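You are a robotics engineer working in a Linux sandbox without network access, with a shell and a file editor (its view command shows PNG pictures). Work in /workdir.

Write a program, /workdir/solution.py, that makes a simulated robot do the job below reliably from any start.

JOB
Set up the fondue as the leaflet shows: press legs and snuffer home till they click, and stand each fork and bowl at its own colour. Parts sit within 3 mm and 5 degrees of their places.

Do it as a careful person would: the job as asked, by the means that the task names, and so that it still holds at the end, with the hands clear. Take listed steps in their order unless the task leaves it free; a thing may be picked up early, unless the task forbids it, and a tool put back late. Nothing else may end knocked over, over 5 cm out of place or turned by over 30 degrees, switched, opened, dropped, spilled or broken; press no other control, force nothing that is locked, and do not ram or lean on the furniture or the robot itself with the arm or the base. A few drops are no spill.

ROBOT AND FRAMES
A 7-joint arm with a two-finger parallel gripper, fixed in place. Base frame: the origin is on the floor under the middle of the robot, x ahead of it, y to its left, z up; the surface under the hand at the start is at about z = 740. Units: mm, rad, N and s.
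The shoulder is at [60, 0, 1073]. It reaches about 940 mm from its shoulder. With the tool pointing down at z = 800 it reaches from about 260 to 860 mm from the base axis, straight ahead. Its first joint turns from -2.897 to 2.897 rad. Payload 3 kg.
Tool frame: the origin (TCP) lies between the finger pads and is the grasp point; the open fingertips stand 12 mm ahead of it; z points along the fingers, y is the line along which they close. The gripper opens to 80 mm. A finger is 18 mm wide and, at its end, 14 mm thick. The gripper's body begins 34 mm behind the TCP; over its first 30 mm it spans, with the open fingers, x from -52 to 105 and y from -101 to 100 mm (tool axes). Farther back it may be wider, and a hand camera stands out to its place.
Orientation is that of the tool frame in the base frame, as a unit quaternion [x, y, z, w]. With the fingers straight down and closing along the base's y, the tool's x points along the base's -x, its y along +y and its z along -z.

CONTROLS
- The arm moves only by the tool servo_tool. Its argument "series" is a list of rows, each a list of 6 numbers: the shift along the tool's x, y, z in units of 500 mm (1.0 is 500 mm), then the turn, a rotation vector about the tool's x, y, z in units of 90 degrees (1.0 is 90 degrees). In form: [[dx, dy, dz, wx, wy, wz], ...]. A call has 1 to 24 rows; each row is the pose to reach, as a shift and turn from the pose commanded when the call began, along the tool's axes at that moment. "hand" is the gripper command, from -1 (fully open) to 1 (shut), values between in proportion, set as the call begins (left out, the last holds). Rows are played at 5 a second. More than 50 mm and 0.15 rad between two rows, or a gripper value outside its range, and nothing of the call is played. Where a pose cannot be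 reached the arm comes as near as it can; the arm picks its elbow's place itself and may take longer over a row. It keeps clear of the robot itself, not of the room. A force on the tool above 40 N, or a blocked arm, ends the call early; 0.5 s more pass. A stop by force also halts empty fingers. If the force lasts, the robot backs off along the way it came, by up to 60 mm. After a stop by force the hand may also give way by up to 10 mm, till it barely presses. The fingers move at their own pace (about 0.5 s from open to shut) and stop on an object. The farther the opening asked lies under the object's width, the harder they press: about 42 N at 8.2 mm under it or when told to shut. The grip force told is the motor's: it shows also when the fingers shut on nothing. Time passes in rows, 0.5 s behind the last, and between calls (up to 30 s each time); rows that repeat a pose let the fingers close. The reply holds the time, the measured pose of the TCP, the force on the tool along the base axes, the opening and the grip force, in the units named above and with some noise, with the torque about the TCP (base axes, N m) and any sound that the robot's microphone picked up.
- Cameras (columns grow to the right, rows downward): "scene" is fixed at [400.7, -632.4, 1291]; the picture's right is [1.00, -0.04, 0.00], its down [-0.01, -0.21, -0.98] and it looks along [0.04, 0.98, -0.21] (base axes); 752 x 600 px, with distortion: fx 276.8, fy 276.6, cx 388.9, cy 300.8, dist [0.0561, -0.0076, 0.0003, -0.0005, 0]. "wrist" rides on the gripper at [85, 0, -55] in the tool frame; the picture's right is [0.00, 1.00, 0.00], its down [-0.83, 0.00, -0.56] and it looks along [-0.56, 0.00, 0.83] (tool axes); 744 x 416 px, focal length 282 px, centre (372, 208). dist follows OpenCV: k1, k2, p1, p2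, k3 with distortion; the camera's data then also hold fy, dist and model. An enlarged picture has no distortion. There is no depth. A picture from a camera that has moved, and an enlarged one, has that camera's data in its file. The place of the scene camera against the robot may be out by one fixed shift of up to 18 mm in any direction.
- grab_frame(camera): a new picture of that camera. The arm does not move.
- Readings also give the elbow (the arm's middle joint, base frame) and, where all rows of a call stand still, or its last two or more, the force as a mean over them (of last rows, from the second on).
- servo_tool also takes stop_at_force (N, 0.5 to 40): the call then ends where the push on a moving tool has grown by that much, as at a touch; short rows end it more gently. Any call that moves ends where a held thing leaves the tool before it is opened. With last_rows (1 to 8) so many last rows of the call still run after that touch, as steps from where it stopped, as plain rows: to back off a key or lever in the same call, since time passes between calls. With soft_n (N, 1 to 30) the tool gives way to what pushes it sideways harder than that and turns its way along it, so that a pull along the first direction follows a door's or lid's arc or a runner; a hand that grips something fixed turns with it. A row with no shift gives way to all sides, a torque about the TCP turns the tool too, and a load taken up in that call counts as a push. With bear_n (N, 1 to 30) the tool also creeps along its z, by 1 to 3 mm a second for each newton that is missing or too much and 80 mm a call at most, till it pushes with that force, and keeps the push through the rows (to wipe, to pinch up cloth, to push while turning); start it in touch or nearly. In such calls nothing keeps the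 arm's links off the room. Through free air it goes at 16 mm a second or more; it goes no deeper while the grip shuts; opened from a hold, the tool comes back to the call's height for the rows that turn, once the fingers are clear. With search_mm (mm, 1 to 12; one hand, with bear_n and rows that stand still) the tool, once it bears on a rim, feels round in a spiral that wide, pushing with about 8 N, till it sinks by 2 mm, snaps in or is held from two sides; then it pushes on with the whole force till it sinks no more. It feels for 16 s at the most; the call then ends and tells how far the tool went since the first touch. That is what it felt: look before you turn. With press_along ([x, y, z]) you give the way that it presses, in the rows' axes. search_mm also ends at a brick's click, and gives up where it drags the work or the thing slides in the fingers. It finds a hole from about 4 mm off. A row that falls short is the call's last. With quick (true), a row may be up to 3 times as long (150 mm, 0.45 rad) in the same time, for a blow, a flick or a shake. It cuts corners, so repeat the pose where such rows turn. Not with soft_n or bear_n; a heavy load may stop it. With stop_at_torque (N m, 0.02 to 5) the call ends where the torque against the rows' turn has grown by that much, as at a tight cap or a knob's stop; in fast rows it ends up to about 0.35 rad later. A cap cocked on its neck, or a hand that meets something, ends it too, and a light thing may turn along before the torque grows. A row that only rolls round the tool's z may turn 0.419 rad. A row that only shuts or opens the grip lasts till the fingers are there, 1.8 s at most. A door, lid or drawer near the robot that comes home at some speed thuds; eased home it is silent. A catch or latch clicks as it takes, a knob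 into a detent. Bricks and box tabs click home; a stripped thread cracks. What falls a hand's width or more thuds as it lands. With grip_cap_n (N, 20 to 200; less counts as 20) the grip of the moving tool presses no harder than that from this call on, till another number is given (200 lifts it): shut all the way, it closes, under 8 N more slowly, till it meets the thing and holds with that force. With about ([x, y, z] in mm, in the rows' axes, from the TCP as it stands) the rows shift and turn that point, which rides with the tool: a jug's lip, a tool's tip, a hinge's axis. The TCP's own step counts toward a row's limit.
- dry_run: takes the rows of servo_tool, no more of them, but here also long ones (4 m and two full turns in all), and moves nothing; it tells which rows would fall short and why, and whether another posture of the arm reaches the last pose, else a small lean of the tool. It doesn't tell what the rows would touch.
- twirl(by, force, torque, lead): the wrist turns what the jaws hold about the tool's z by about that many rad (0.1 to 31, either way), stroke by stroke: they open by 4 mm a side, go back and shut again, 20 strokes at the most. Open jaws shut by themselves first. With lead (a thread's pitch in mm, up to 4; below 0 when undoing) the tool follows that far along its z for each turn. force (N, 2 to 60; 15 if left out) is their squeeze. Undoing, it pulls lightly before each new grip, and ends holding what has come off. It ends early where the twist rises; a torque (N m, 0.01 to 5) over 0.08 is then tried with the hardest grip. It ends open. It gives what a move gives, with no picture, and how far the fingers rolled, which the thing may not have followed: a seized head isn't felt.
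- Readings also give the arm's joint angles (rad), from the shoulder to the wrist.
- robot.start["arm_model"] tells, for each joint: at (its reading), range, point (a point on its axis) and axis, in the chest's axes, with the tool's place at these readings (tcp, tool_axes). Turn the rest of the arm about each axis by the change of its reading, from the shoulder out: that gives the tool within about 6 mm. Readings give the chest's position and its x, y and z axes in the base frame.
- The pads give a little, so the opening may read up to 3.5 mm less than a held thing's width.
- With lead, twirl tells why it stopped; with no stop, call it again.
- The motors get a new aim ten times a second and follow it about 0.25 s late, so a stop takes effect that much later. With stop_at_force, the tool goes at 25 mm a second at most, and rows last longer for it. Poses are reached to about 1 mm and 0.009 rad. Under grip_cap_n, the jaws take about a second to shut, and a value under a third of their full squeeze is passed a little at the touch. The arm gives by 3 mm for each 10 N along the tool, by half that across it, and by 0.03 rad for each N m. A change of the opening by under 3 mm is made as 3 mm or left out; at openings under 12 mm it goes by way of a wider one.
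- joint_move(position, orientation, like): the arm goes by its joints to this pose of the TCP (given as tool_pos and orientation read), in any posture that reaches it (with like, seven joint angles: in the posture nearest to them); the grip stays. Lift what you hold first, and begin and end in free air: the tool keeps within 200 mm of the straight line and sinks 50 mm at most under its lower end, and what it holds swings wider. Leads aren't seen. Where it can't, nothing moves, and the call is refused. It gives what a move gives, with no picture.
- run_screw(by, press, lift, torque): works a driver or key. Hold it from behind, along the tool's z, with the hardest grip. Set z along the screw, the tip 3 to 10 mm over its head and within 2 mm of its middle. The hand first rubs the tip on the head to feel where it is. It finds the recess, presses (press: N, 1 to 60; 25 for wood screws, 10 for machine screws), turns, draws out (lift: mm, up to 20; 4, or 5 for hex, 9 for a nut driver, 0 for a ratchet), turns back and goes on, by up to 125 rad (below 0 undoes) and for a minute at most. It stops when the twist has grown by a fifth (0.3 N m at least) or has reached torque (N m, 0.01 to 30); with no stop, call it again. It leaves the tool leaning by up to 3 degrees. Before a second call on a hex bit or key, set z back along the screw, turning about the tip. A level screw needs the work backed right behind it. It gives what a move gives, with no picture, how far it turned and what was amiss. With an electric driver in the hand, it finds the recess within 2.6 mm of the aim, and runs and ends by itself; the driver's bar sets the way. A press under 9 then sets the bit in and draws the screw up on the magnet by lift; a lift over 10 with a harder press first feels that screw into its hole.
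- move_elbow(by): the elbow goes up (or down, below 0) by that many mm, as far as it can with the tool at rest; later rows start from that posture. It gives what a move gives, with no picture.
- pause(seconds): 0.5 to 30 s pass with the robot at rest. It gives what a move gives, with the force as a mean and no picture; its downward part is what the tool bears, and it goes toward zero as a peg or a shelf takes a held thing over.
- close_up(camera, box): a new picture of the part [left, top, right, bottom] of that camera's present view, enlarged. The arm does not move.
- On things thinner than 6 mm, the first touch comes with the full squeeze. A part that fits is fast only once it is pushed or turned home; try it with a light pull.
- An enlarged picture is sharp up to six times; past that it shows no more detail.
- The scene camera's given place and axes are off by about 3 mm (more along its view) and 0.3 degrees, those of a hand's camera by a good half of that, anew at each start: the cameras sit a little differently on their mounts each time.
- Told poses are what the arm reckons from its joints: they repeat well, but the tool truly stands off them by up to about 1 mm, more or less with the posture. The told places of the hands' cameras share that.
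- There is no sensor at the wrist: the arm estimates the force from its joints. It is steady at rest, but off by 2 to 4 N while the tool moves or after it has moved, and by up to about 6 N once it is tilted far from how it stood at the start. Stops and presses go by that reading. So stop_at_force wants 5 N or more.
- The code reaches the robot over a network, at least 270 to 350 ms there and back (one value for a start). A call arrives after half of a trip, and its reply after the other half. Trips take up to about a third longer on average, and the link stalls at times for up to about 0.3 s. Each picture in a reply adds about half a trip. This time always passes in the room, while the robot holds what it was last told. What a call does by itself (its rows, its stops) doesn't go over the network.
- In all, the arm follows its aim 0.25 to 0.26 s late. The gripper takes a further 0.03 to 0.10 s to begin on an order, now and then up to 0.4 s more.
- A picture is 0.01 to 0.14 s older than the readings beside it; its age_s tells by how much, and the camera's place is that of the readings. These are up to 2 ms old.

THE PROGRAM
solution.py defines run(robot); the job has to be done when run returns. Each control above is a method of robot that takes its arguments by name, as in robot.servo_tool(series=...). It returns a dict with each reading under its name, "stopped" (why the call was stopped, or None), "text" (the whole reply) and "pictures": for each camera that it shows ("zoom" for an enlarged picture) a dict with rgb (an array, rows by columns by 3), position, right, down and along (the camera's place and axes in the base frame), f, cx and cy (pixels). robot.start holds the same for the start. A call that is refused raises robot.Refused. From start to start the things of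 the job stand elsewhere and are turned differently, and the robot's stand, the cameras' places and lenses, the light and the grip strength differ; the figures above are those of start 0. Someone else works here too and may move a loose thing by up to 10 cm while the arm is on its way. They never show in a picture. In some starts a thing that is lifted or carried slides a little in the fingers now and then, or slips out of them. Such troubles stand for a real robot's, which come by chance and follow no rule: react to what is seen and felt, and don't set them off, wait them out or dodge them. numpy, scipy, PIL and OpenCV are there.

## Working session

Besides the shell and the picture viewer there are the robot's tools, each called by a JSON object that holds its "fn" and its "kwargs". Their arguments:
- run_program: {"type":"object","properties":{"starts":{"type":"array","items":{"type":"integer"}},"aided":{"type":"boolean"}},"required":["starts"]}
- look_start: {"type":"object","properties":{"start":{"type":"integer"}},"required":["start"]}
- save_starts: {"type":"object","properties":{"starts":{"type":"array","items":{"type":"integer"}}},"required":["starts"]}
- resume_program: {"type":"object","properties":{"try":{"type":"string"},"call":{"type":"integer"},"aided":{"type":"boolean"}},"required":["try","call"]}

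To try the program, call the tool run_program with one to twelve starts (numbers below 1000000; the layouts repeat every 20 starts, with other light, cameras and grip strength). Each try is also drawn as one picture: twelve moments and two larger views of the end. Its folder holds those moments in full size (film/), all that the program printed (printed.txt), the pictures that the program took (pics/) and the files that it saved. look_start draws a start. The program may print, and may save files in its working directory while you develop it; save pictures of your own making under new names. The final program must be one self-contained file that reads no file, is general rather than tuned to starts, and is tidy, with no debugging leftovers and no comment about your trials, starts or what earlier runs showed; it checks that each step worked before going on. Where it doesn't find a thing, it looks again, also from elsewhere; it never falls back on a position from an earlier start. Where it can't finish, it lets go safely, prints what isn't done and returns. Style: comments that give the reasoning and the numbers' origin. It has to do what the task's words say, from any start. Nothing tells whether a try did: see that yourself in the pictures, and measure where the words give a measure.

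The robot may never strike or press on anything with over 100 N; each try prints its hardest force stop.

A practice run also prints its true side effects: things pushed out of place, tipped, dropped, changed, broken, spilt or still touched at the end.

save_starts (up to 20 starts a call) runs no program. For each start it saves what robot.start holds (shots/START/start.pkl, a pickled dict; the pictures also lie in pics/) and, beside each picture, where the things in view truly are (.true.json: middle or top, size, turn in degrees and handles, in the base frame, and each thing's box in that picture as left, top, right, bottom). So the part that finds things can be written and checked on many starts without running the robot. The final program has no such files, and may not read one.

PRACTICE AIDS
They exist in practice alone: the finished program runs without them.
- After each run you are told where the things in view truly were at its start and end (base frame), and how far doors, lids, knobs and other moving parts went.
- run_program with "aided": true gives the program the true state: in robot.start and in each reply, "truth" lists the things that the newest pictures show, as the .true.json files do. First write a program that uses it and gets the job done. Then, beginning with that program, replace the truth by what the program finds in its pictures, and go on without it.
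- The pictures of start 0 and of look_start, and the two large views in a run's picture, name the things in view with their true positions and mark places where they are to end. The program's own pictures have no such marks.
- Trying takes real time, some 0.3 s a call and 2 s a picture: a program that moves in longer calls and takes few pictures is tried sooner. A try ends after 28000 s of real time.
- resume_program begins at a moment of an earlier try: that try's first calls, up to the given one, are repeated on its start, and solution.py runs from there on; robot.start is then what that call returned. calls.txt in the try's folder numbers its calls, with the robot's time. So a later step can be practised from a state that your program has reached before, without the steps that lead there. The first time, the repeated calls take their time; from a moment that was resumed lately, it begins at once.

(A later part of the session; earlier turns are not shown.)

{"fn": "run_program", "kwargs": {"starts": [20,29,34,30,31,26,24,36,12,13], "aided": true}}

```text
start 20: the program ran to its end; ended at 1508 s after 957 calls; force stops 0; side effects: none; picture: runs/028_start20/film.png
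truly, at the start (base frame, mm): fondue board middle [382.0, 315.0, 777.0], turned -46.0 degrees; fondue burner middle [580.0, -49.0, 761.0], turned -45.0 degrees; pot ring middle [504.0, 76.0, 756.0], turned -45.0 degrees; fondue pot middle [628.0, 190.0, 781.0], turned -45.0 degrees; fondue fork middle [73.0, 602.0, 764.0], turned -45.0 degrees; fondue fork middle [95.0, 580.0, 764.0], turned -45.0 degrees; fondue fork middle [117.0, 558.0, 764.0], turned -45.0 degrees; fondue fork middle [139.0, 536.0, 764.0], turned -45.0 degrees; fondue fork middle [161.0, 514.0, 764.0], turned -45.0 degrees; fondue fork middle [183.0, 492.0, 764.0], turned -45.0 degrees; sauce bowl middle [155.0, 379.0, 762.0], turned -45.0 degrees; sauce bowl middle [226.0, 449.0, 762.0], turned -45.0 degrees; sauce bowl middle [297.0, 520.0, 762.0], turned -45.0 degrees; burner snuffer middle [643.0, 14.0, 757.0], turned -45.0 degrees; stove leg middle [688.0, 90.0, 786.0], turned -45.0 degrees; stove leg middle [719.0, 59.0, 786.0], turned -45.0 degrees
truly, at the end (base frame, mm): fondue board middle [382.0, 317.0, 777.0], turned -46.0 degrees; fondue burner middle [382.0, 316.0, 777.0], turned -46.0 degrees; pot ring middle [383.0, 316.0, 842.0], turned 44.0 degrees; fondue pot middle [382.0, 317.0, 878.0], turned -47.0 degrees; fondue fork middle [364.0, 434.0, 865.0], turned 18.0 degrees; fondue fork middle [411.0, 431.0, 865.0], turned 24.0 degrees; fondue fork middle [451.0, 413.0, 865.0], turned 41.0 degrees; fondue fork middle [481.0, 381.0, 865.0], turned 42.0 degrees; fondue fork middle [498.0, 339.0, 865.0], turned 8.0 degrees; fondue fork middle [497.0, 293.0, 865.0], turned 1.0 degrees; sauce bowl middle [278.0, 309.0, 778.0], turned -46.0 degrees; sauce bowl middle [306.0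, 244.0, 778.0], turned 22.0 degrees; sauce bowl middle [370.0, 210.0, 778.0], turned 47.0 degrees; burner snuffer middle [382.0, 316.0, 800.0], turned -43.0 degrees; stove leg middle [444.0, 315.0, 803.0], turned -46.0 degrees; stove leg middle [320.0, 318.0, 803.0], turned -44.0 degrees
ee board v941 (-0.2 0.0 0.6 lean 0.0 yaw 0) score 0.87 moved [-0.1  0.2  0.6]
[941 2324s]    see white fork v941 (97.9 69.1 20.1 lean 1.2 yaw 47) score 0.76 moved [1.9 0.1 0.1]
[941 2324s]   at seat True off [-0.2  0.2  0.1] lean 1.2 tip [1.9 0.1 0.1] top in tool [-72.3 -94.5  75.5] tcp-tip 97.4
[941 2324s]   SITS white fork True off [-0.2  0.2  0.1]
[944 2328s]    see board v944 (0.0 -0.1 -0.1 lean 0.0 yaw 0) score 0.86 moved [-0.  -0.1 -0.1]
[944 2328s]    see purple fork v944 (63.4 99.4 20.2 lean 0.0 yaw 53) score 0.85 moved [-0.3  0.9  0.2]
[944 2328s]   at seat True off [-0.2  0.9  0.2] lean 0.0 tip [-0.3  0.9  0.2] top in tool [-104.8  -64.6   63.8] tcp-tip 64.5
[944 2328s]   SITS purple fork True off [-0.2  0.9  0.2]
[947 2331s]    see board v947 (-0.0 0.0 -0.0 lean 0.0 yaw -0) score 0.88 moved [-0.  0. -0.]
[947 2331s]    see yellow fork v947 (21.8 115.6 19.8 lean 0.5 yaw 90) score 0.86 moved [-0.7  0.4 -0.2]
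[947 2332s]   at seat True off [-0.1  1.1 -0.2] lean 0.5 tip [-0.7  0.4 -0.2] top in tool [-122.6  -23.    57.8] tcp-tip 23.1
[947 2332s]   SITS yellow fork True off [-0.1  1.1 -0.2]
[949 2334s]    see board v949 (0.1 -0.0 0.1 lean 0.0 yaw 0) score 0.86 moved [ 0.  -0.1  0.1]
[949 2334s]    see green fork v949 (-23.1 116.7 19.8 lean 0.1 yaw 90) score 0.85 moved [ 0.3  1.  -0.2]
[949 2334s]   at seat True off [ 0.2  1.  -0.2] lean 0.1 tip [ 0.3  1.  -0.2] top in tool [-122.8   21.7   57.7] tcp-tip -21.7
[949 2334s]   SITS green fork True off [ 0.2  1.  -0.2]
[951 2338s]    see board v951 (-0.1 -0.0 0.0 lean 0.0 yaw -0) score 0.88 moved [-0.1  0.   0. ]
[951 2338s]    see blue fork v951 (-63.5 100.1 20.1 lean 0.1 yaw 62) score 0.83 moved [1.3 0.2 0.1]
[951 2338s]   at seat True off [ 1.3 -0.   0.1] lean 0.2 tip [1.3 0.2 0.1] top in tool [-107.7   62.2   62.8] tcp-tip -62.5
[951 2338s]   SITS blue fork True off [ 1.3 -0.   0.1]
[954 2342s]    see board v954 (-0.1 0.0 -0.1 lean 0.0 yaw -0) score 0.87 moved [-0.1  0.1 -0.1]
[954 2342s]    see red fork v954 (-96.4 66.7 19.4 lean 1.0 yaw 48) score 0.71 moved [-0.5 -0.9 -0.6]
[954 2342s]   at seat True off [-0.3  1.  -0.6] lean 1.0 tip [-0.5 -0.9 -0.6] top in tool [-80.3  98.4  73.4] tcp-tip -96.1
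[954 2342s]   SITS red fork True off [-0.3  1.  -0.6]
[957 2345s]    see pot v957 (-0.2 0.4 100.2 lean 0.1 yaw -0) score 0.88 moved [-0.2  0.6  0.3]
[957 2345s]   at seat True off [-0.1  0.6  0.3] lean 0.1
[957 2345s]   SITS pot True off [-0.1  0.6  0.3]
The fondue is set up.
[957 2345s] END cpu 223 mem 556

start 29: the program ran to its end; ended at 2232 s after 1485 calls; force stops 0; side effects: none; picture: runs/028_start29/film.png
truly, at the start (base frame, mm): fondue board middle [510.0, 50.0, 777.0], turned -90.0 degrees; fondue burner middle [375.0, -345.0, 761.0], turned -90.0 degrees; pot ring middle [410.0, -203.0, 756.0], turned -90.0 degrees; fondue pot middle [578.0, -210.0, 781.0], turned -90.0 degrees; fondue fork middle [475.0, 478.0, 764.0], turned -91.0 degrees; fondue fork middle [475.0, 447.0, 764.0], turned -91.0 degrees; fondue fork middle [474.0, 416.0, 764.0], turned -91.0 degrees; fondue fork middle [473.0, 385.0, 764.0], turned -91.0 degrees; fondue fork middle [473.0, 354.0, 764.0], turned -91.0 degrees; fondue fork middle [472.0, 323.0, 764.0], turned -91.0 degrees; sauce bowl middle [370.0, 264.0, 762.0], turned -91.0 degrees; sauce bowl middle [470.0, 262.0, 762.0], turned -91.0 degrees; sauce bowl middle [570.0, 260.0, 762.0], turned -91.0 degrees; burner snuffer middle [465.0, -345.0, 757.0], turned -90.0 degrees; stove leg middle [550.0, -323.0, 786.0], turned -90.0 degrees; stove leg middle [550.0, -367.0, 786.0], turned -90.0 degrees
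truly, at the end (base frame, mm): fondue board middle [511.0, 51.0, 777.0], turned -90.0 degrees; fondue burner middle [511.0, 51.0, 777.0], turned -90.0 degrees; pot ring middle [511.0, 51.0, 842.0], turned -90.0 degrees; fondue pot middle [511.0, 51.0, 878.0], turned -90.0 degrees; fondue fork middle [578.0, 148.0, 865.0], turned -46.0 degrees; fondue fork middle [609.0, 115.0, 865.0], turned -26.0 degrees; fondue fork middle [626.0, 74.0, 865.0], turned -5.0 degrees; fondue fork middle [627.0, 28.0, 865.0], turned -17.0 degrees; fondue fork middle [609.0, -13.0, 865.0], turned 55.0 degrees; fondue fork middle [578.0, -46.0, 865.0], turned -140.0 degrees; sauce bowl middle [429.0, 119.0, 778.0], turned -83.0 degrees; sauce bowl middle [405.0, 51.0, 778.0], turned -23.0 degrees; sauce bowl middle [428.0, -18.0, 778.0], turned -2.0 degrees; stove leg middle [555.0, 95.0, 803.0], turned -90.0 degrees; stove leg middle [467.0, 95.0, 803.0], turned -88.0 degrees; stove leg middle [467.0, 7.0, 803.0], turned -90.0 degrees
ore 0.87 moved [-0.   0.1  0.9]
[1470 3236s]    see white fork v1470 (97.5 68.0 19.7 lean 0.3 yaw -51) score 0.79 moved [ 0.3 -0.8 -0.3]
[1470 3236s]   at seat True off [-0.2 -0.6 -0.3] lean 0.3 tip [ 0.3 -0.8 -0.3] top in tool [-73.4 -98.5  75.7] tcp-tip 99.2
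[1470 3236s]   SITS white fork True off [-0.2 -0.6 -0.3]
[1473 3239s]    see board v1473 (0.1 -0.3 0.4 lean 0.0 yaw 0) score 0.85 moved [-0.3 -0.1  0.4]
[1473 3240s]    see purple fork v1473 (64.6 98.8 19.7 lean 0.2 yaw 144) score 0.83 moved [-0.2 -0.4 -0.3]
[1473 3240s]   at seat True off [-0.6 -0.2 -0.3] lean 0.2 tip [-0.2 -0.4 -0.3] top in tool [-102.7  -66.    65.8] tcp-tip 66.6
[1473 3240s]   SITS purple fork True off [-0.6 -0.2 -0.3]
[1476 3243s]    see board v1476 (0.0 0.0 0.0 lean 0.0 yaw 0) score 0.88 moved [ 0. -0.  0.]
[1476 3243s]    see yellow fork v1476 (23.1 117.0 19.3 lean 0.1 yaw 83) score 0.80 moved [ 1.2 -0.6 -0.7]
[1476 3243s]   at seat True off [ 1.1 -0.6 -0.7] lean 0.1 tip [ 1.2 -0.6 -0.7] top in tool [-120.4  -24.6   59.6] tcp-tip 25.1
[1476 3243s]   SITS yellow fork True off [ 1.1 -0.6 -0.7]
[1478 3246s]    see board v1478 (-0.0 -0.0 0.1 lean 0.0 yaw -0) score 0.88 moved [-0.   0.   0.1]
[1478 3246s]    see green fork v1478 (-22.8 116.1 19.8 lean 0.2 yaw 85) score 0.85 moved [ 0.3  0.3 -0.2]
[1478 3246s]   at seat True off [-0.1  0.3 -0.2] lean 0.2 tip [ 0.3  0.3 -0.2] top in tool [-118.7   21.3   59.4] tcp-tip -20.9
[1478 3246s]   SITS green fork True off [-0.1  0.3 -0.2]
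[1480 3248s]    see board v1480 (0.1 0.0 -0.0 lean 0.0 yaw 0) score 0.88 moved [ 0.  -0.1 -0. ]
[1480 3248s]    see blue fork v1480 (-64.6 98.5 20.0 lean 0.2 yaw 64) score 0.81 moved [-0.5  0.3 -0. ]
[1480 3248s]   at seat True off [-0.8  0.3 -0. ] lean 0.2 tip [-0.5  0.3 -0. ] top in tool [-102.1   62.9   65. ] tcp-tip -62.6
[1480 3248s]   SITS blue fork True off [-0.8  0.3 -0. ]
[1482 3251s]    see board v1482 (-0.0 -0.1 0.2 lean 0.0 yaw -0) score 0.88 moved [-0.1  0.   0.2]
[1482 3251s]    see red fork v1482 (-96.8 67.6 19.3 lean 0.2 yaw 37) score 0.80 moved [-0.1  0.1 -0.7]
[1482 3251s]   at seat True off [ 0.1  0.4 -0.7] lean 0.2 tip [-0.1  0.1 -0.7] top in tool [-74.   95.7  75.4] tcp-tip -94.8
[1482 3251s]   SITS red fork True off [ 0.1  0.4 -0.7]
[1485 3254s]    see pot v1485 (0.3 0.1 99.7 lean 0.3 yaw -0) score 0.89 moved [ 0.2 -0.  -0.1]
[1485 3254s]   at seat True off [ 0.1  0.  -0.1] lean 0.2
[1485 3254s]   SITS pot True off [ 0.1  0.  -0.1]
The fondue is set up.
[1485 3254s] END cpu 325 mem 545

start 34: the program did not end by itself; ended at 1469 s after 928 calls; force stops 0; side effects: none; picture: runs/028_start34/film.png
truly, at the start (base frame, mm): fondue board middle [501.0, 50.0, 777.0], turned -89.0 degrees; fondue burner middle [375.0, -345.0, 761.0], turned -90.0 degrees; pot ring middle [410.0, -203.0, 756.0], turned -90.0 degrees; fondue pot middle [578.0, -210.0, 781.0], turned -90.0 degrees; fondue fork middle [479.0, 488.0, 764.0], turned -88.0 degrees; fondue fork middle [480.0, 457.0, 764.0], turned -88.0 degrees; fondue fork middle [481.0, 426.0, 764.0], turned -88.0 degrees; fondue fork middle [482.0, 395.0, 764.0], turned -88.0 degrees; fondue fork middle [483.0, 364.0, 764.0], turned -88.0 degrees; fondue fork middle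 [484.0, 333.0, 764.0], turned -88.0 degrees; sauce bowl middle [386.0, 269.0, 762.0], turned -88.0 degrees; sauce bowl middle [486.0, 272.0, 762.0], turned -88.0 degrees; sauce bowl middle [586.0, 275.0, 762.0], turned -88.0 degrees; burner snuffer middle [465.0, -345.0, 757.0], turned -90.0 degrees; stove leg middle [550.0, -323.0, 786.0], turned -90.0 degrees; stove leg middle [550.0, -367.0, 786.0], turned -90.0 degrees
truly, at the end (base frame, mm): fondue board middle [500.0, 50.0, 777.0], turned -89.0 degrees; fondue burner middle [500.0, 50.0, 777.0], turned -75.0 degrees; pot ring middle [500.0, 49.0, 842.0], turned -89.0 degrees; fondue pot middle [501.0, 49.0, 878.0], turned 91.0 degrees; fondue fork middle [566.0, 147.0, 865.0], turned -45.0 degrees; fondue fork middle [599.0, 116.0, 865.0], turned -24.0 degrees; fondue fork middle [615.0, 75.0, 865.0], turned 0.0 degrees; fondue fork middle [616.0, 30.0, 865.0], turned -6.0 degrees; fondue fork middle [600.0, -12.0, 865.0], turned 56.0 degrees; fondue fork middle [569.0, -45.0, 865.0], turned -137.0 degrees; sauce bowl middle [416.0, 274.0, 762.0], turned -85.0 degrees; sauce bowl middle [486.0, 272.0, 762.0], turned -88.0 degrees; sauce bowl middle [586.0, 275.0, 762.0], turned -88.0 degrees; stove leg middle [543.0, 95.0, 803.0], turned -95.0 degrees; stove leg middle [545.0, 7.0, 803.0], turned -99.0 degrees; stove leg middle [456.0, 93.0, 803.0], turned -90.0 degrees
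176s]    see board v893 (-0.1 0.4 -0.0 lean 0.0 yaw -0) score 0.84 moved [ 0.4  0.2 -0. ]
[893 2176s]    see white fork v893 (96.1 67.6 19.6 lean 0.3 yaw -47) score 0.70 moved [-0.1  0.5 -0.4]
[893 2176s]   at seat True off [-0.6  0.4 -0.4] lean 0.3 tip [-0.1  0.5 -0.4] top in tool [-76.  -96.7  76.4] tcp-tip 96.3
[893 2176s]   SITS white fork True off [-0.6  0.4 -0.4]
[896 2180s]    see board v896 (-0.0 0.2 -0.3 lean 0.0 yaw 0) score 0.82 moved [ 0.2  0.  -0.3]
[896 2181s]    see purple fork v896 (64.5 99.0 19.4 lean 0.2 yaw 147) score 0.85 moved [ 0.  -0.3 -0.6]
[896 2181s]   at seat True off [-0.3 -0.1 -0.6] lean 0.2 tip [ 0.  -0.3 -0.6] top in tool [-104.7  -63.7   66. ] tcp-tip 63.6
[896 2181s]   SITS purple fork True off [-0.3 -0.1 -0.6]
[899 2184s]    see board v899 (-0.0 0.1 -0.2 lean 0.0 yaw -0) score 0.82 moved [ 0.1  0.  -0.2]
[899 2185s]    see yellow fork v899 (22.3 116.5 19.4 lean 0.1 yaw 82) score 0.77 moved [ 0.6  0.2 -0.6]
[899 2185s]   at seat True off [ 0.5  0.1 -0.6] lean 0.1 tip [ 0.6  0.2 -0.6] top in tool [-121.   -21.7   60.5] tcp-tip 21.1
[899 2185s]   SITS yellow fork True off [ 0.5  0.1 -0.6]
[902 2189s]    see board v902 (0.1 0.0 -0.0 lean 0.0 yaw 0) score 0.82 moved [ 0.  -0.1 -0. ]
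[902 2189s]    see green fork v902 (-22.8 116.1 19.7 lean 0.2 yaw 89) score 0.80 moved [ 0.3  0.2 -0.3]
[902 2189s]   at seat True off [-0.2  0.1 -0.3] lean 0.2 tip [ 0.3  0.2 -0.3] top in tool [-119.3   23.4   60.9] tcp-tip -23.9
[902 2189s]   SITS green fork True off [-0.2  0.1 -0.3]
[905 2193s]    see board v905 (-0.1 -0.2 0.3 lean 0.0 yaw -0) score 0.82 moved [-0.2  0.1  0.3]
[905 2194s]    see blue fork v905 (-65.1 100.3 19.8 lean 0.2 yaw 66) score 0.73 moved [ 1.3  0.8 -0.2]
[905 2194s]   at seat True off [ 0.9  0.6 -0.2] lean 0.3 tip [ 1.3  0.8 -0.2] top in tool [-103.6   65.2   66.3] tcp-tip -65.9
[905 2194s]   SITS blue fork True off [ 0.9  0.6 -0.2]
[908 2197s]    see board v908 (-0.1 -0.1 0.1 lean 0.0 yaw -0) score 0.82 moved [-0.1  0.1  0.1]
[908 2198s]    see red fork v908 (-96.2 68.1 19.7 lean 0.2 yaw 44) score 0.69 moved [ 0.4 -0.5 -0.3]
[908 2198s]   at seat True off [ 0.1 -0.5 -0.3] lean 0.2 tip [ 0.4 -0.5 -0.3] top in tool [-73.1  96.   77.6] tcp-tip -96.5
[908 2198s]   SITS red fork True off [ 0.1 -0.5 -0.3]
[911 2203s]    cand green bowl v911 0.1s 
[914 2209s]    cand green bowl v914 0.1s 
[917 2215s]    cand green bowl v917 0.1s 
[920 2225s]    jump err 0.02
[923 2228s]    cand green bowl v923 0.0s 
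[926 2237s]    jump err 0.01

start 30: the program ran to its end; ended at 3146 s after 1456 calls; force stops 0; side effects: none; picture: runs/028_start30/film.png
truly, at the start (base frame, mm): fondue board middle [387.0, 532.0, 777.0], turned -45.0 degrees; fondue burner middle [580.0, 163.0, 761.0], turned -45.0 degrees; pot ring middle [504.0, 288.0, 756.0], turned -45.0 degrees; fondue pot middle [628.0, 402.0, 781.0], turned -45.0 degrees; fondue fork middle [63.0, 813.0, 764.0], turned -43.0 degrees; fondue fork middle [86.0, 792.0, 764.0], turned -43.0 degrees; fondue fork middle [109.0, 771.0, 764.0], turned -43.0 degrees; fondue fork middle [131.0, 750.0, 764.0], turned -43.0 degrees; fondue fork middle [154.0, 729.0, 764.0], turned -43.0 degrees; fondue fork middle [177.0, 708.0, 764.0], turned -43.0 degrees; sauce bowl middle [153.0, 593.0, 762.0], turned -43.0 degrees; sauce bowl middle [222.0, 666.0, 762.0], turned -43.0 degrees; sauce bowl middle [290.0, 739.0, 762.0], turned -43.0 degrees; burner snuffer middle [643.0, 226.0, 757.0], turned -45.0 degrees; stove leg middle [688.0, 302.0, 786.0], turned -45.0 degrees; stove leg middle [719.0, 271.0, 786.0], turned -45.0 degrees
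truly, at the end (base frame, mm): fondue board middle [387.0, 532.0, 777.0], turned -45.0 degrees; fondue burner middle [388.0, 532.0, 777.0], turned -54.0 degrees; pot ring middle [504.0, 288.0, 756.0], turned -45.0 degrees; fondue pot middle [628.0, 402.0, 781.0], turned -45.0 degrees; fondue fork middle [368.0, 648.0, 865.0], turned 90.0 degrees; fondue fork middle [413.0, 647.0, 865.0], turned 108.0 degrees; fondue fork middle [454.0, 628.0, 865.0], turned 106.0 degrees; fondue fork middle [486.0, 597.0, 865.0], turned 94.0 degrees; fondue fork middle [502.0, 555.0, 865.0], turned 49.0 degrees; fondue fork middle [503.0, 510.0, 865.0], turned -112.0 degrees; sauce bowl middle [281.0, 523.0, 778.0], turned -67.0 degrees; sauce bowl middle [311.0, 457.0, 778.0], turned -113.0 degrees; sauce bowl middle [377.0, 426.0, 778.0], turned 35.0 degrees; burner snuffer middle [388.0, 532.0, 800.0], turned -47.0 degrees; stove leg middle [388.0, 594.0, 803.0], turned -43.0 degrees; stove leg middle [720.0, 271.0, 786.0], turned -43.0 degrees
ed [-1.1 -0.1 -0.1]
[1439 4393s]   at seat True off [-1.  -0.2 -0.1] lean 0.2
[1439 4393s]   SITS red bowl True off [-1.  -0.2 -0.1]
[1442 4396s]    see board v1442 (0.1 0.1 0.0 lean 0.0 yaw 0) score 0.90 moved [0.1 0.  0. ]
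[1442 4397s]    see white fork v1442 (98.5 68.2 20.1 lean 0.9 yaw -64) score 0.81 moved [ 1.7 -0.9  0.1]
[1442 4397s]   at seat True off [ 0.1 -0.8  0.1] lean 0.9 tip [ 1.7 -0.9  0.1] top in tool [-72.4 -96.8  73.9] tcp-tip 99.2
[1442 4397s]   SITS white fork True off [ 0.1 -0.8  0.1]
[1445 4400s]    see board v1445 (-0.0 -0.1 0.2 lean 0.0 yaw 0) score 0.86 moved [-0.1 -0.   0.2]
[1445 4400s]    see purple fork v1445 (64.6 98.8 19.8 lean 0.2 yaw 95) score 0.88 moved [ 0.1 -0.3 -0.2]
[1445 4400s]   at seat True off [-0.2 -0.2 -0.2] lean 0.2 tip [ 0.1 -0.3 -0.2] top in tool [-103.  -65.   63.] tcp-tip 65.7
[1445 4400s]   SITS purple fork True off [-0.2 -0.2 -0.2]
[1448 4403s]    see board v1448 (0.1 0.1 -0.2 lean 0.0 yaw 0) score 0.87 moved [ 0.1  0.  -0.2]
[1448 4403s]    see yellow fork v1448 (23.6 115.9 20.1 lean 0.1 yaw 141) score 0.82 moved [ 0.9 -0.7  0.1]
[1448 4403s]   at seat True off [ 0.6 -0.7  0.1] lean 0.1 tip [ 0.9 -0.7  0.1] top in tool [-119.6  -24.4   56.7] tcp-tip 24.8
[1448 4403s]   SITS yellow fork True off [ 0.6 -0.7  0.1]
[1451 4407s]    see board v1451 (-0.0 -0.0 0.1 lean 0.0 yaw -0) score 0.86 moved [-0.1  0.   0.1]
[1451 4407s]    see green fork v1451 (-22.0 115.6 19.7 lean 0.1 yaw 141) score 0.86 moved [ 0.2 -0.5 -0.3]
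[1451 4407s]   at seat True off [-0.  -0.6 -0.3] lean 0.1 tip [ 0.2 -0.5 -0.3] top in tool [-119.8   21.2   57. ] tcp-tip -20.8
[1451 4407s]   SITS green fork True off [-0.  -0.6 -0.3]
[1453 4409s]    see board v1453 (-0.1 0.0 -0.0 lean 0.0 yaw -0) score 0.85 moved [-0.  0. -0.]
[1453 4409s]    see blue fork v1453 (-63.9 99.1 20.0 lean 0.1 yaw 142) score 0.77 moved [ 0.3 -0.1  0. ]
[1453 4409s]   at seat True off [ 0.2 -0.3  0. ] lean 0.1 tip [ 0.3 -0.1  0. ] top in tool [-104.6   63.1   62.1] tcp-tip -63.0
[1453 4409s]   SITS blue fork True off [ 0.2 -0.3  0. ]
[1456 4413s]    see board v1456 (0.0 0.0 -0.1 lean 0.0 yaw 0) score 0.85 moved [ 0.   0.  -0.1]
[1456 4413s]    see red fork v1456 (-97.2 69.1 19.3 lean 0.6 yaw 135) score 0.80 moved [ 0.6  1.4 -0.7]
[1456 4413s]   at seat True off [ 0.5  0.3 -0.7] lean 0.6 tip [ 0.6  1.4 -0.7] top in tool [-75.8  95.4  73.5] tcp-tip -96.6
[1456 4413s]   SITS red fork True off [ 0.5  0.3 -0.7]
Not set up: leg 2, ring, pot
[1456 4413s] END cpu 1244 mem 602

start 31: the program ran to its end; ended at 2969 s after 1684 calls; force stops 0; side effects: none; picture: runs/028_start31/film.png
truly, at the start (base frame, mm): fondue board middle [502.0, 361.0, 777.0], turned -45.0 degrees; fondue burner middle [686.0, -14.0, 761.0], turned -45.0 degrees; pot ring middle [610.0, 111.0, 756.0], turned -45.0 degrees; fondue pot middle [734.0, 225.0, 781.0], turned -45.0 degrees; fondue fork middle [180.0, 636.0, 764.0], turned -46.0 degrees; fondue fork middle [202.0, 614.0, 764.0], turned -46.0 degrees; fondue fork middle [223.0, 592.0, 764.0], turned -46.0 degrees; fondue fork middle [245.0, 570.0, 764.0], turned -46.0 degrees; fondue fork middle [267.0, 548.0, 764.0], turned -46.0 degrees; fondue fork middle [288.0, 526.0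, 764.0], turned -46.0 degrees; sauce bowl middle [260.0, 412.0, 762.0], turned -46.0 degrees; sauce bowl middle [331.0, 482.0, 762.0], turned -46.0 degrees; sauce bowl middle [403.0, 552.0, 762.0], turned -46.0 degrees; burner snuffer middle [750.0, 49.0, 757.0], turned -45.0 degrees; stove leg middle [794.0, 125.0, 786.0], turned -45.0 degrees; stove leg middle [825.0, 94.0, 786.0], turned -45.0 degrees
truly, at the end (base frame, mm): fondue board middle [502.0, 360.0, 777.0], turned -45.0 degrees; fondue burner middle [502.0, 360.0, 777.0], turned -47.0 degrees; pot ring middle [610.0, 111.0, 756.0], turned -45.0 degrees; fondue pot middle [734.0, 225.0, 781.0], turned -45.0 degrees; fondue fork middle [482.0, 476.0, 865.0], turned 36.0 degrees; fondue fork middle [528.0, 475.0, 865.0], turned 21.0 degrees; fondue fork middle [568.0, 457.0, 865.0], turned -38.0 degrees; fondue fork middle [600.0, 427.0, 865.0], turned 45.0 degrees; fondue fork middle [617.0, 385.0, 865.0], turned 29.0 degrees; fondue fork middle [618.0, 340.0, 865.0], turned 70.0 degrees; sauce bowl middle [395.0, 352.0, 778.0], turned -83.0 degrees; sauce bowl middle [426.0, 286.0, 778.0], turned -41.0 degrees; sauce bowl middle [492.0, 254.0, 778.0], turned 39.0 degrees; burner snuffer middle [502.0, 360.0, 800.0], turned -42.0 degrees; stove leg middle [503.0, 422.0, 803.0], turned -40.0 degrees; stove leg middle [564.0, 360.0, 803.0], turned -56.0 degrees
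core 0.96 moved [-1.6  0.4 -0.3]
[1667 4179s]   at seat True off [-1.6  0.3 -0.3] lean 0.4
[1667 4179s]   SITS red bowl True off [-1.6  0.3 -0.3]
[1670 4183s]    see board v1670 (0.0 0.0 0.4 lean 0.0 yaw 0) score 0.86 moved [0.  0.  0.4]
[1670 4183s]    see white fork v1670 (98.9 69.2 20.1 lean 1.5 yaw 127) score 0.78 moved [ 2.7 -0.5  0.1]
[1670 4183s]   at seat True off [0.  0.4 0. ] lean 1.4 tip [ 2.7 -0.5  0.1] top in tool [-74.3 -94.5  73.3] tcp-tip 99.4
[1670 4183s]   SITS white fork True off [0.  0.4 0. ]
[1673 4186s]    see board v1673 (-0.0 -0.1 0.2 lean 0.0 yaw 0) score 0.82 moved [-0.1 -0.1  0.2]
[1673 4186s]    see purple fork v1673 (64.2 99.1 20.0 lean 0.4 yaw 69) score 0.83 moved [ 0.1  0.2 -0. ]
[1673 4186s]   at seat True off [-0.6 -0.1 -0. ] lean 0.3 tip [ 0.1  0.2 -0. ] top in tool [-103.5  -63.9   62.5] tcp-tip 64.7
[1673 4186s]   SITS purple fork True off [-0.6 -0.1 -0. ]
[1676 4189s]    see board v1676 (-0.0 0.1 -0.2 lean 0.0 yaw -0) score 0.82 moved [ 0.   0.1 -0.2]
[1676 4190s]    see yellow fork v1676 (21.8 116.3 19.8 lean 0.2 yaw 93) score 0.81 moved [-0.2  0.8 -0.2]
[1676 4190s]   at seat True off [-0.5  0.6 -0.2] lean 0.1 tip [-0.2  0.8 -0.2] top in tool [-120.2  -21.8   56.5] tcp-tip 22.4
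[1676 4190s]   SITS yellow fork True off [-0.5  0.6 -0.2]
[1679 4193s]    see board v1679 (-0.0 0.0 -0.0 lean 0.0 yaw -0) score 0.81 moved [-0.  0. -0.]
[1679 4193s]    see green fork v1679 (-22.0 116.0 19.8 lean 0.3 yaw 10) score 0.85 moved [ 0.4 -0.2 -0.2]
[1679 4193s]   at seat True off [ 0.  -0.6 -0.2] lean 0.3 tip [ 0.4 -0.2 -0.2] top in tool [-119.6   21.8   56.7] tcp-tip -21.5
[1679 4193s]   SITS green fork True off [ 0.  -0.6 -0.2]
[1681 4196s]    see board v1681 (0.1 -0.1 0.1 lean 0.0 yaw 0) score 0.83 moved [ 0.  -0.1  0.1]
[1681 4196s]    see blue fork v1681 (-63.6 100.0 20.0 lean 0.3 yaw 66) score 0.76 moved [1.2 0.3 0. ]
[1681 4196s]   at seat True off [ 0.8 -0.2  0. ] lean 0.2 tip [1.2 0.3 0. ] top in tool [-104.4   63.3   61.7] tcp-tip -63.1
[1681 4196s]   SITS blue fork True off [ 0.8 -0.2  0. ]
[1684 4199s]    see board v1684 (0.1 0.2 -0.0 lean 0.0 yaw 0) score 0.80 moved [ 0.2  0.  -0. ]
[1684 4199s]    see red fork v1684 (-96.9 67.6 19.8 lean 0.4 yaw 72) score 0.71 moved [-0.2  0.2 -0.2]
[1684 4199s]   at seat True off [-0.4 -0.5 -0.2] lean 0.3 tip [-0.2  0.2 -0.2] top in tool [-74.   95.9  72.9] tcp-tip -96.4
[1684 4199s]   SITS red fork True off [-0.4 -0.5 -0.2]
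Not set up: leg 3, ring, pot
[1684 4199s] END cpu 861 mem 530

start 26: the program ran to its end; ended at 1787 s after 1000 calls; force stops 0; side effects: none; picture: runs/028_start26/film.png
truly, at the start (base frame, mm): fondue board middle [467.0, 467.0, 777.0], turned -45.0 degrees; fondue burner middle [651.0, 92.0, 761.0], turned -45.0 degrees; pot ring middle [575.0, 217.0, 756.0], turned -45.0 degrees; fondue pot middle [699.0, 331.0, 781.0], turned -45.0 degrees; fondue fork middle [142.0, 758.0, 764.0], turned -45.0 degrees; fondue fork middle [164.0, 736.0, 764.0], turned -45.0 degrees; fondue fork middle [186.0, 714.0, 764.0], turned -45.0 degrees; fondue fork middle [208.0, 692.0, 764.0], turned -45.0 degrees; fondue fork middle [230.0, 670.0, 764.0], turned -45.0 degrees; fondue fork middle [252.0, 649.0, 764.0], turned -45.0 degrees; sauce bowl middle [225.0, 535.0, 762.0], turned -45.0 degrees; sauce bowl middle [295.0, 606.0, 762.0], turned -45.0 degrees; sauce bowl middle [366.0, 676.0, 762.0], turned -45.0 degrees; burner snuffer middle [714.0, 156.0, 757.0], turned -45.0 degrees; stove leg middle [759.0, 231.0, 786.0], turned -45.0 degrees; stove leg middle [790.0, 200.0, 786.0], turned -45.0 degrees
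truly, at the end (base frame, mm): fondue board middle [467.0, 468.0, 777.0], turned -45.0 degrees; fondue burner middle [467.0, 468.0, 777.0], turned -53.0 degrees; pot ring middle [575.0, 217.0, 756.0], turned -45.0 degrees; fondue pot middle [699.0, 331.0, 781.0], turned -45.0 degrees; fondue fork middle [446.0, 584.0, 865.0], turned 71.0 degrees; fondue fork middle [492.0, 584.0, 865.0], turned 55.0 degrees; fondue fork middle [533.0, 566.0, 865.0], turned 50.0 degrees; fondue fork middle [565.0, 535.0, 865.0], turned 46.0 degrees; fondue fork middle [583.0, 493.0, 865.0], turned 42.0 degrees; fondue fork middle [583.0, 447.0, 865.0], turned 31.0 degrees; sauce bowl middle [361.0, 459.0, 778.0], turned -159.0 degrees; sauce bowl middle [392.0, 392.0, 778.0], turned -116.0 degrees; sauce bowl middle [457.0, 361.0, 778.0], turned 39.0 degrees; burner snuffer middle [467.0, 468.0, 800.0], turned -46.0 degrees; stove leg middle [467.0, 530.0, 803.0], turned -47.0 degrees; stove leg middle [529.0, 468.0, 803.0], turned -54.0 degrees
-69.4 -81.4 19.9 lean 0.1 yaw -112) score 0.95 moved [-1.   0.7 -0.1]
[984 2672s]   at seat True off [-1.   0.7 -0.1] lean 0.1
[984 2672s]   SITS red bowl True off [-1.   0.7 -0.1]
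[987 2676s]    see board v987 (0.1 0.1 -0.1 lean 0.0 yaw 0) score 0.87 moved [ 0.2 -0.  -0.1]
[987 2676s]    see white fork v987 (98.5 69.0 20.4 lean 1.3 yaw 83) score 0.79 moved [ 2.2 -0.3  0.5]
[987 2676s]   at seat True off [-0.2 -0.4  0.4] lean 1.3 tip [ 2.2 -0.3  0.5] top in tool [-71.9 -97.1  73.3] tcp-tip 99.8
[987 2676s]   SITS white fork True off [-0.2 -0.4  0.4]
[990 2679s]    see board v990 (-0.1 -0.1 0.2 lean 0.0 yaw 0) score 0.80 moved [-0.1  0.   0.2]
[990 2679s]    see purple fork v990 (64.5 100.5 19.7 lean 0.1 yaw 86) score 0.79 moved [ 1.3  0.9 -0.3]
[990 2679s]   at seat True off [ 1.1  0.8 -0.3] lean 0.1 tip [ 1.3  0.9 -0.3] top in tool [-104.5  -66.2   62.3] tcp-tip 65.7
[990 2679s]   SITS purple fork True off [ 1.1  0.8 -0.3]
[993 2682s]    see board v993 (0.0 -0.0 0.0 lean 0.0 yaw -0) score 0.79 moved [ 0. -0.  0.]
[993 2683s]    see yellow fork v993 (22.6 117.4 20.0 lean 0.1 yaw 91) score 0.82 moved [1.2 1.  0. ]
[993 2683s]   at seat True off [1.  0.9 0. ] lean 0.2 tip [1.2 1.  0. ] top in tool [-120.1  -24.2   56.6] tcp-tip 23.8
[993 2683s]   SITS yellow fork True off [1.  0.9 0. ]
[995 2685s]    see board v995 (0.0 0.0 -0.1 lean 0.0 yaw -0) score 0.80 moved [ 0.  -0.  -0.1]
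[995 2685s]    see green fork v995 (-22.6 116.3 19.5 lean 0.1 yaw 93) score 0.80 moved [ 0.3  0.4 -0.5]
[995 2685s]   at seat True off [ 0.1  0.2 -0.5] lean 0.1 tip [ 0.3  0.4 -0.5] top in tool [-119.4   20.8   57.8] tcp-tip -21.3
[995 2685s]   SITS green fork True off [ 0.1  0.2 -0.5]
[997 2688s]    see board v997 (-0.0 -0.0 -0.1 lean 0.0 yaw -0) score 0.80 moved [-0.  -0.  -0.1]
[997 2688s]    see blue fork v997 (-64.3 100.2 20.4 lean 0.3 yaw 95) score 0.73 moved [0.9 0.9 0.4]
[997 2688s]   at seat True off [0.7 0.4 0.4] lean 0.3 tip [0.9 0.9 0.4] top in tool [-103.6   62.2   62.8] tcp-tip -63.0
[997 2688s]   SITS blue fork True off [0.7 0.4 0.4]
[1000 2691s]    see board v1000 (-0.0 0.2 -0.2 lean 0.0 yaw 0) score 0.77 moved [ 0.1  0.1 -0.2]
[1000 2691s]    see red fork v1000 (-98.9 69.4 20.1 lean 1.2 yaw 117) score 0.75 moved [-0.3  2.8  0.1]
[1000 2691s]   at seat True off [-0.2  0.6  0.1] lean 1.2 tip [-0.3  2.8  0.1] top in tool [-73.1  94.   74.6] tcp-tip -97.6
[1000 2691s]   SITS red fork True off [-0.2  0.6  0.1]
Not set up: leg 3, ring, pot
[1000 2691s] END cpu 480 mem 532

start 24: the program ran to its end; ended at 2538 s after 1228 calls; force stops 0; side effects: none; picture: runs/028_start24/film.png
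truly, at the start (base frame, mm): fondue board middle [431.0, 502.0, 777.0], turned -45.0 degrees; fondue burner middle [615.0, 127.0, 761.0], turned -45.0 degrees; pot ring middle [540.0, 252.0, 756.0], turned -45.0 degrees; fondue pot middle [663.0, 366.0, 781.0], turned -45.0 degrees; fondue fork middle [101.0, 782.0, 764.0], turned -44.0 degrees; fondue fork middle [123.0, 761.0, 764.0], turned -44.0 degrees; fondue fork middle [145.0, 739.0, 764.0], turned -44.0 degrees; fondue fork middle [168.0, 718.0, 764.0], turned -44.0 degrees; fondue fork middle [190.0, 696.0, 764.0], turned -44.0 degrees; fondue fork middle [212.0, 674.0, 764.0], turned -44.0 degrees; sauce bowl middle [186.0, 560.0, 762.0], turned -44.0 degrees; sauce bowl middle [256.0, 632.0, 762.0], turned -44.0 degrees; sauce bowl middle [325.0, 704.0, 762.0], turned -44.0 degrees; burner snuffer middle [679.0, 191.0, 757.0], turned -45.0 degrees; stove leg middle [723.0, 266.0, 786.0], turned -45.0 degrees; stove leg middle [755.0, 235.0, 786.0], turned -45.0 degrees
truly, at the end (base frame, mm): fondue board middle [432.0, 503.0, 777.0], turned -45.0 degrees; fondue burner middle [433.0, 503.0, 777.0], turned -44.0 degrees; pot ring middle [540.0, 252.0, 756.0], turned -45.0 degrees; fondue pot middle [663.0, 366.0, 781.0], turned -45.0 degrees; fondue fork middle [412.0, 620.0, 865.0], turned 74.0 degrees; fondue fork middle [457.0, 619.0, 865.0], turned 94.0 degrees; fondue fork middle [498.0, 600.0, 865.0], turned 96.0 degrees; fondue fork middle [529.0, 569.0, 865.0], turned 53.0 degrees; fondue fork middle [547.0, 527.0, 865.0], turned 49.0 degrees; fondue fork middle [548.0, 483.0, 865.0], turned 39.0 degrees; sauce bowl middle [326.0, 495.0, 778.0], turned -72.0 degrees; sauce bowl middle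 [356.0, 427.0, 778.0], turned -41.0 degrees; sauce bowl middle [423.0, 396.0, 778.0], turned 46.0 degrees; burner snuffer middle [433.0, 503.0, 800.0], turned -44.0 degrees; stove leg middle [432.0, 565.0, 803.0], turned -43.0 degrees; stove leg middle [494.0, 503.0, 803.0], turned -57.0 degrees
moved [-1.   1.6 -0.3]
[1211 3623s]   at seat True off [-0.9  1.5 -0.3] lean 0.3
[1211 3623s]   SITS red bowl True off [-0.9  1.5 -0.3]
[1214 3626s]    see board v1214 (-0.0 0.0 0.0 lean 0.0 yaw -0) score 0.85 moved [-0.  0.  0.]
[1214 3626s]    see white fork v1214 (96.6 69.5 19.1 lean 0.4 yaw 84) score 0.72 moved [ 1.2  1.3 -0.9]
[1214 3626s]   at seat True off [ 1.   0.6 -0.9] lean 0.4 tip [ 1.2  1.3 -0.9] top in tool [-75.7 -96.1  74.3] tcp-tip 95.1
[1214 3626s]   SITS white fork True off [ 1.   0.6 -0.9]
[1216 3629s]    see board v1216 (0.0 -0.1 0.1 lean 0.0 yaw 0) score 0.82 moved [-0.  -0.1  0.1]
[1216 3629s]    see purple fork v1216 (64.3 99.0 19.8 lean 0.1 yaw 95) score 0.85 moved [ 0.1  0.  -0.2]
[1216 3629s]   at seat True off [-0.1  0.  -0.2] lean 0.1 tip [ 0.1  0.  -0.2] top in tool [-104.2  -63.    63. ] tcp-tip 62.9
[1216 3629s]   SITS purple fork True off [-0.1  0.  -0.2]
[1219 3632s]    see board v1219 (0.1 0.2 -0.2 lean 0.0 yaw 0) score 0.82 moved [ 0.2  0.1 -0.2]
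[1219 3632s]    see yellow fork v1219 (21.9 116.3 19.9 lean 0.2 yaw 96) score 0.76 moved [-0.   0.8 -0.1]
[1219 3632s]   at seat True off [-0.2  0.5 -0.1] lean 0.2 tip [-0.   0.8 -0.1] top in tool [-120.4  -21.1   57.3] tcp-tip 20.6
[1219 3632s]   SITS yellow fork True off [-0.2  0.5 -0.1]
[1222 3636s]    see board v1222 (-0.1 0.0 -0.1 lean 0.0 yaw -0) score 0.80 moved [-0.   0.1 -0.1]
[1222 3636s]    see green fork v1222 (-22.2 115.9 19.7 lean 0.2 yaw 140) score 0.82 moved [ 0.3 -0.1 -0.3]
[1222 3636s]   at seat True off [ 0.2 -0.4 -0.3] lean 0.2 tip [ 0.3 -0.1 -0.3] top in tool [-120.5   22.9   57.7] tcp-tip -23.6
[1222 3636s]   SITS green fork True off [ 0.2 -0.4 -0.3]
[1225 3639s]    see board v1225 (0.1 -0.1 0.2 lean 0.0 yaw 0) score 0.82 moved [-0.  -0.1  0.2]
[1225 3639s]    see blue fork v1225 (-64.6 100.4 19.6 lean 0.1 yaw 144) score 0.75 moved [ 0.7  1.3 -0.4]
[1225 3639s]   at seat True off [ 0.6  1.1 -0.4] lean 0.1 tip [ 0.7  1.3 -0.4] top in tool [-105.9   65.6   63.1] tcp-tip -66.0
[1225 3639s]   SITS blue fork True off [ 0.6  1.1 -0.4]
[1228 3642s]    see board v1228 (-0.0 0.0 0.0 lean 0.0 yaw 0) score 0.80 moved [0. 0. 0.]
[1228 3643s]    see red fork v1228 (-96.8 68.6 19.5 lean 0.2 yaw 120) score 0.66 moved [ 0.5  0.8 -0.5]
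[1228 3643s]   at seat True off [ 0.9  1.  -0.5] lean 0.3 tip [ 0.5  0.8 -0.5] top in tool [-77.3  97.8  73.7] tcp-tip -98.3
[1228 3643s]   SITS red fork True off [ 0.9  1.  -0.5]
Not set up: leg 3, ring, pot
[1228 3643s] END cpu 891 mem 522

start 36: the program ran to its end; ended at 1876 s after 1168 calls; force stops 0; side effects: none; picture: runs/028_start36/film.png
truly, at the start (base frame, mm): fondue board middle [431.0, 502.0, 777.0], turned -45.0 degrees; fondue burner middle [615.0, 127.0, 761.0], turned -45.0 degrees; pot ring middle [540.0, 252.0, 756.0], turned -45.0 degrees; fondue pot middle [663.0, 366.0, 781.0], turned -45.0 degrees; fondue fork middle [103.0, 792.0, 764.0], turned -43.0 degrees; fondue fork middle [126.0, 771.0, 764.0], turned -43.0 degrees; fondue fork middle [149.0, 750.0, 764.0], turned -43.0 degrees; fondue fork middle [171.0, 729.0, 764.0], turned -43.0 degrees; fondue fork middle [194.0, 708.0, 764.0], turned -43.0 degrees; fondue fork middle [217.0, 686.0, 764.0], turned -43.0 degrees; sauce bowl middle [193.0, 572.0, 762.0], turned -43.0 degrees; sauce bowl middle [261.0, 645.0, 762.0], turned -43.0 degrees; sauce bowl middle [329.0, 718.0, 762.0], turned -43.0 degrees; burner snuffer middle [679.0, 191.0, 757.0], turned -45.0 degrees; stove leg middle [723.0, 267.0, 786.0], turned -45.0 degrees; stove leg middle [754.0, 235.0, 786.0], turned -45.0 degrees
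truly, at the end (base frame, mm): fondue board middle [431.0, 502.0, 777.0], turned -45.0 degrees; fondue burner middle [432.0, 502.0, 777.0], turned -42.0 degrees; pot ring middle [432.0, 503.0, 842.0], turned -45.0 degrees; fondue pot middle [431.0, 502.0, 878.0], turned -45.0 degrees; fondue fork middle [411.0, 619.0, 865.0], turned 100.0 degrees; fondue fork middle [455.0, 618.0, 865.0], turned 96.0 degrees; fondue fork middle [497.0, 599.0, 865.0], turned 88.0 degrees; fondue fork middle [528.0, 569.0, 865.0], turned 57.0 degrees; fondue fork middle [547.0, 528.0, 865.0], turned 45.0 degrees; fondue fork middle [548.0, 482.0, 865.0], turned -118.0 degrees; sauce bowl middle [324.0, 493.0, 778.0], turned -44.0 degrees; sauce bowl middle [261.0, 645.0, 762.0], turned -43.0 degrees; sauce bowl middle [422.0, 395.0, 778.0], turned 48.0 degrees; burner snuffer middle [432.0, 502.0, 800.0], turned -49.0 degrees; stove leg middle [493.0, 502.0, 803.0], turned -45.0 degrees; stove leg middle [369.0, 502.0, 803.0], turned -45.0 degrees
0) score 0.86 moved [-0.1  0.2  0.2]
[1151 2724s]    see white fork v1151 (96.6 68.9 19.6 lean 0.4 yaw -72) score 0.74 moved [ 0.8  0.9 -0.4]
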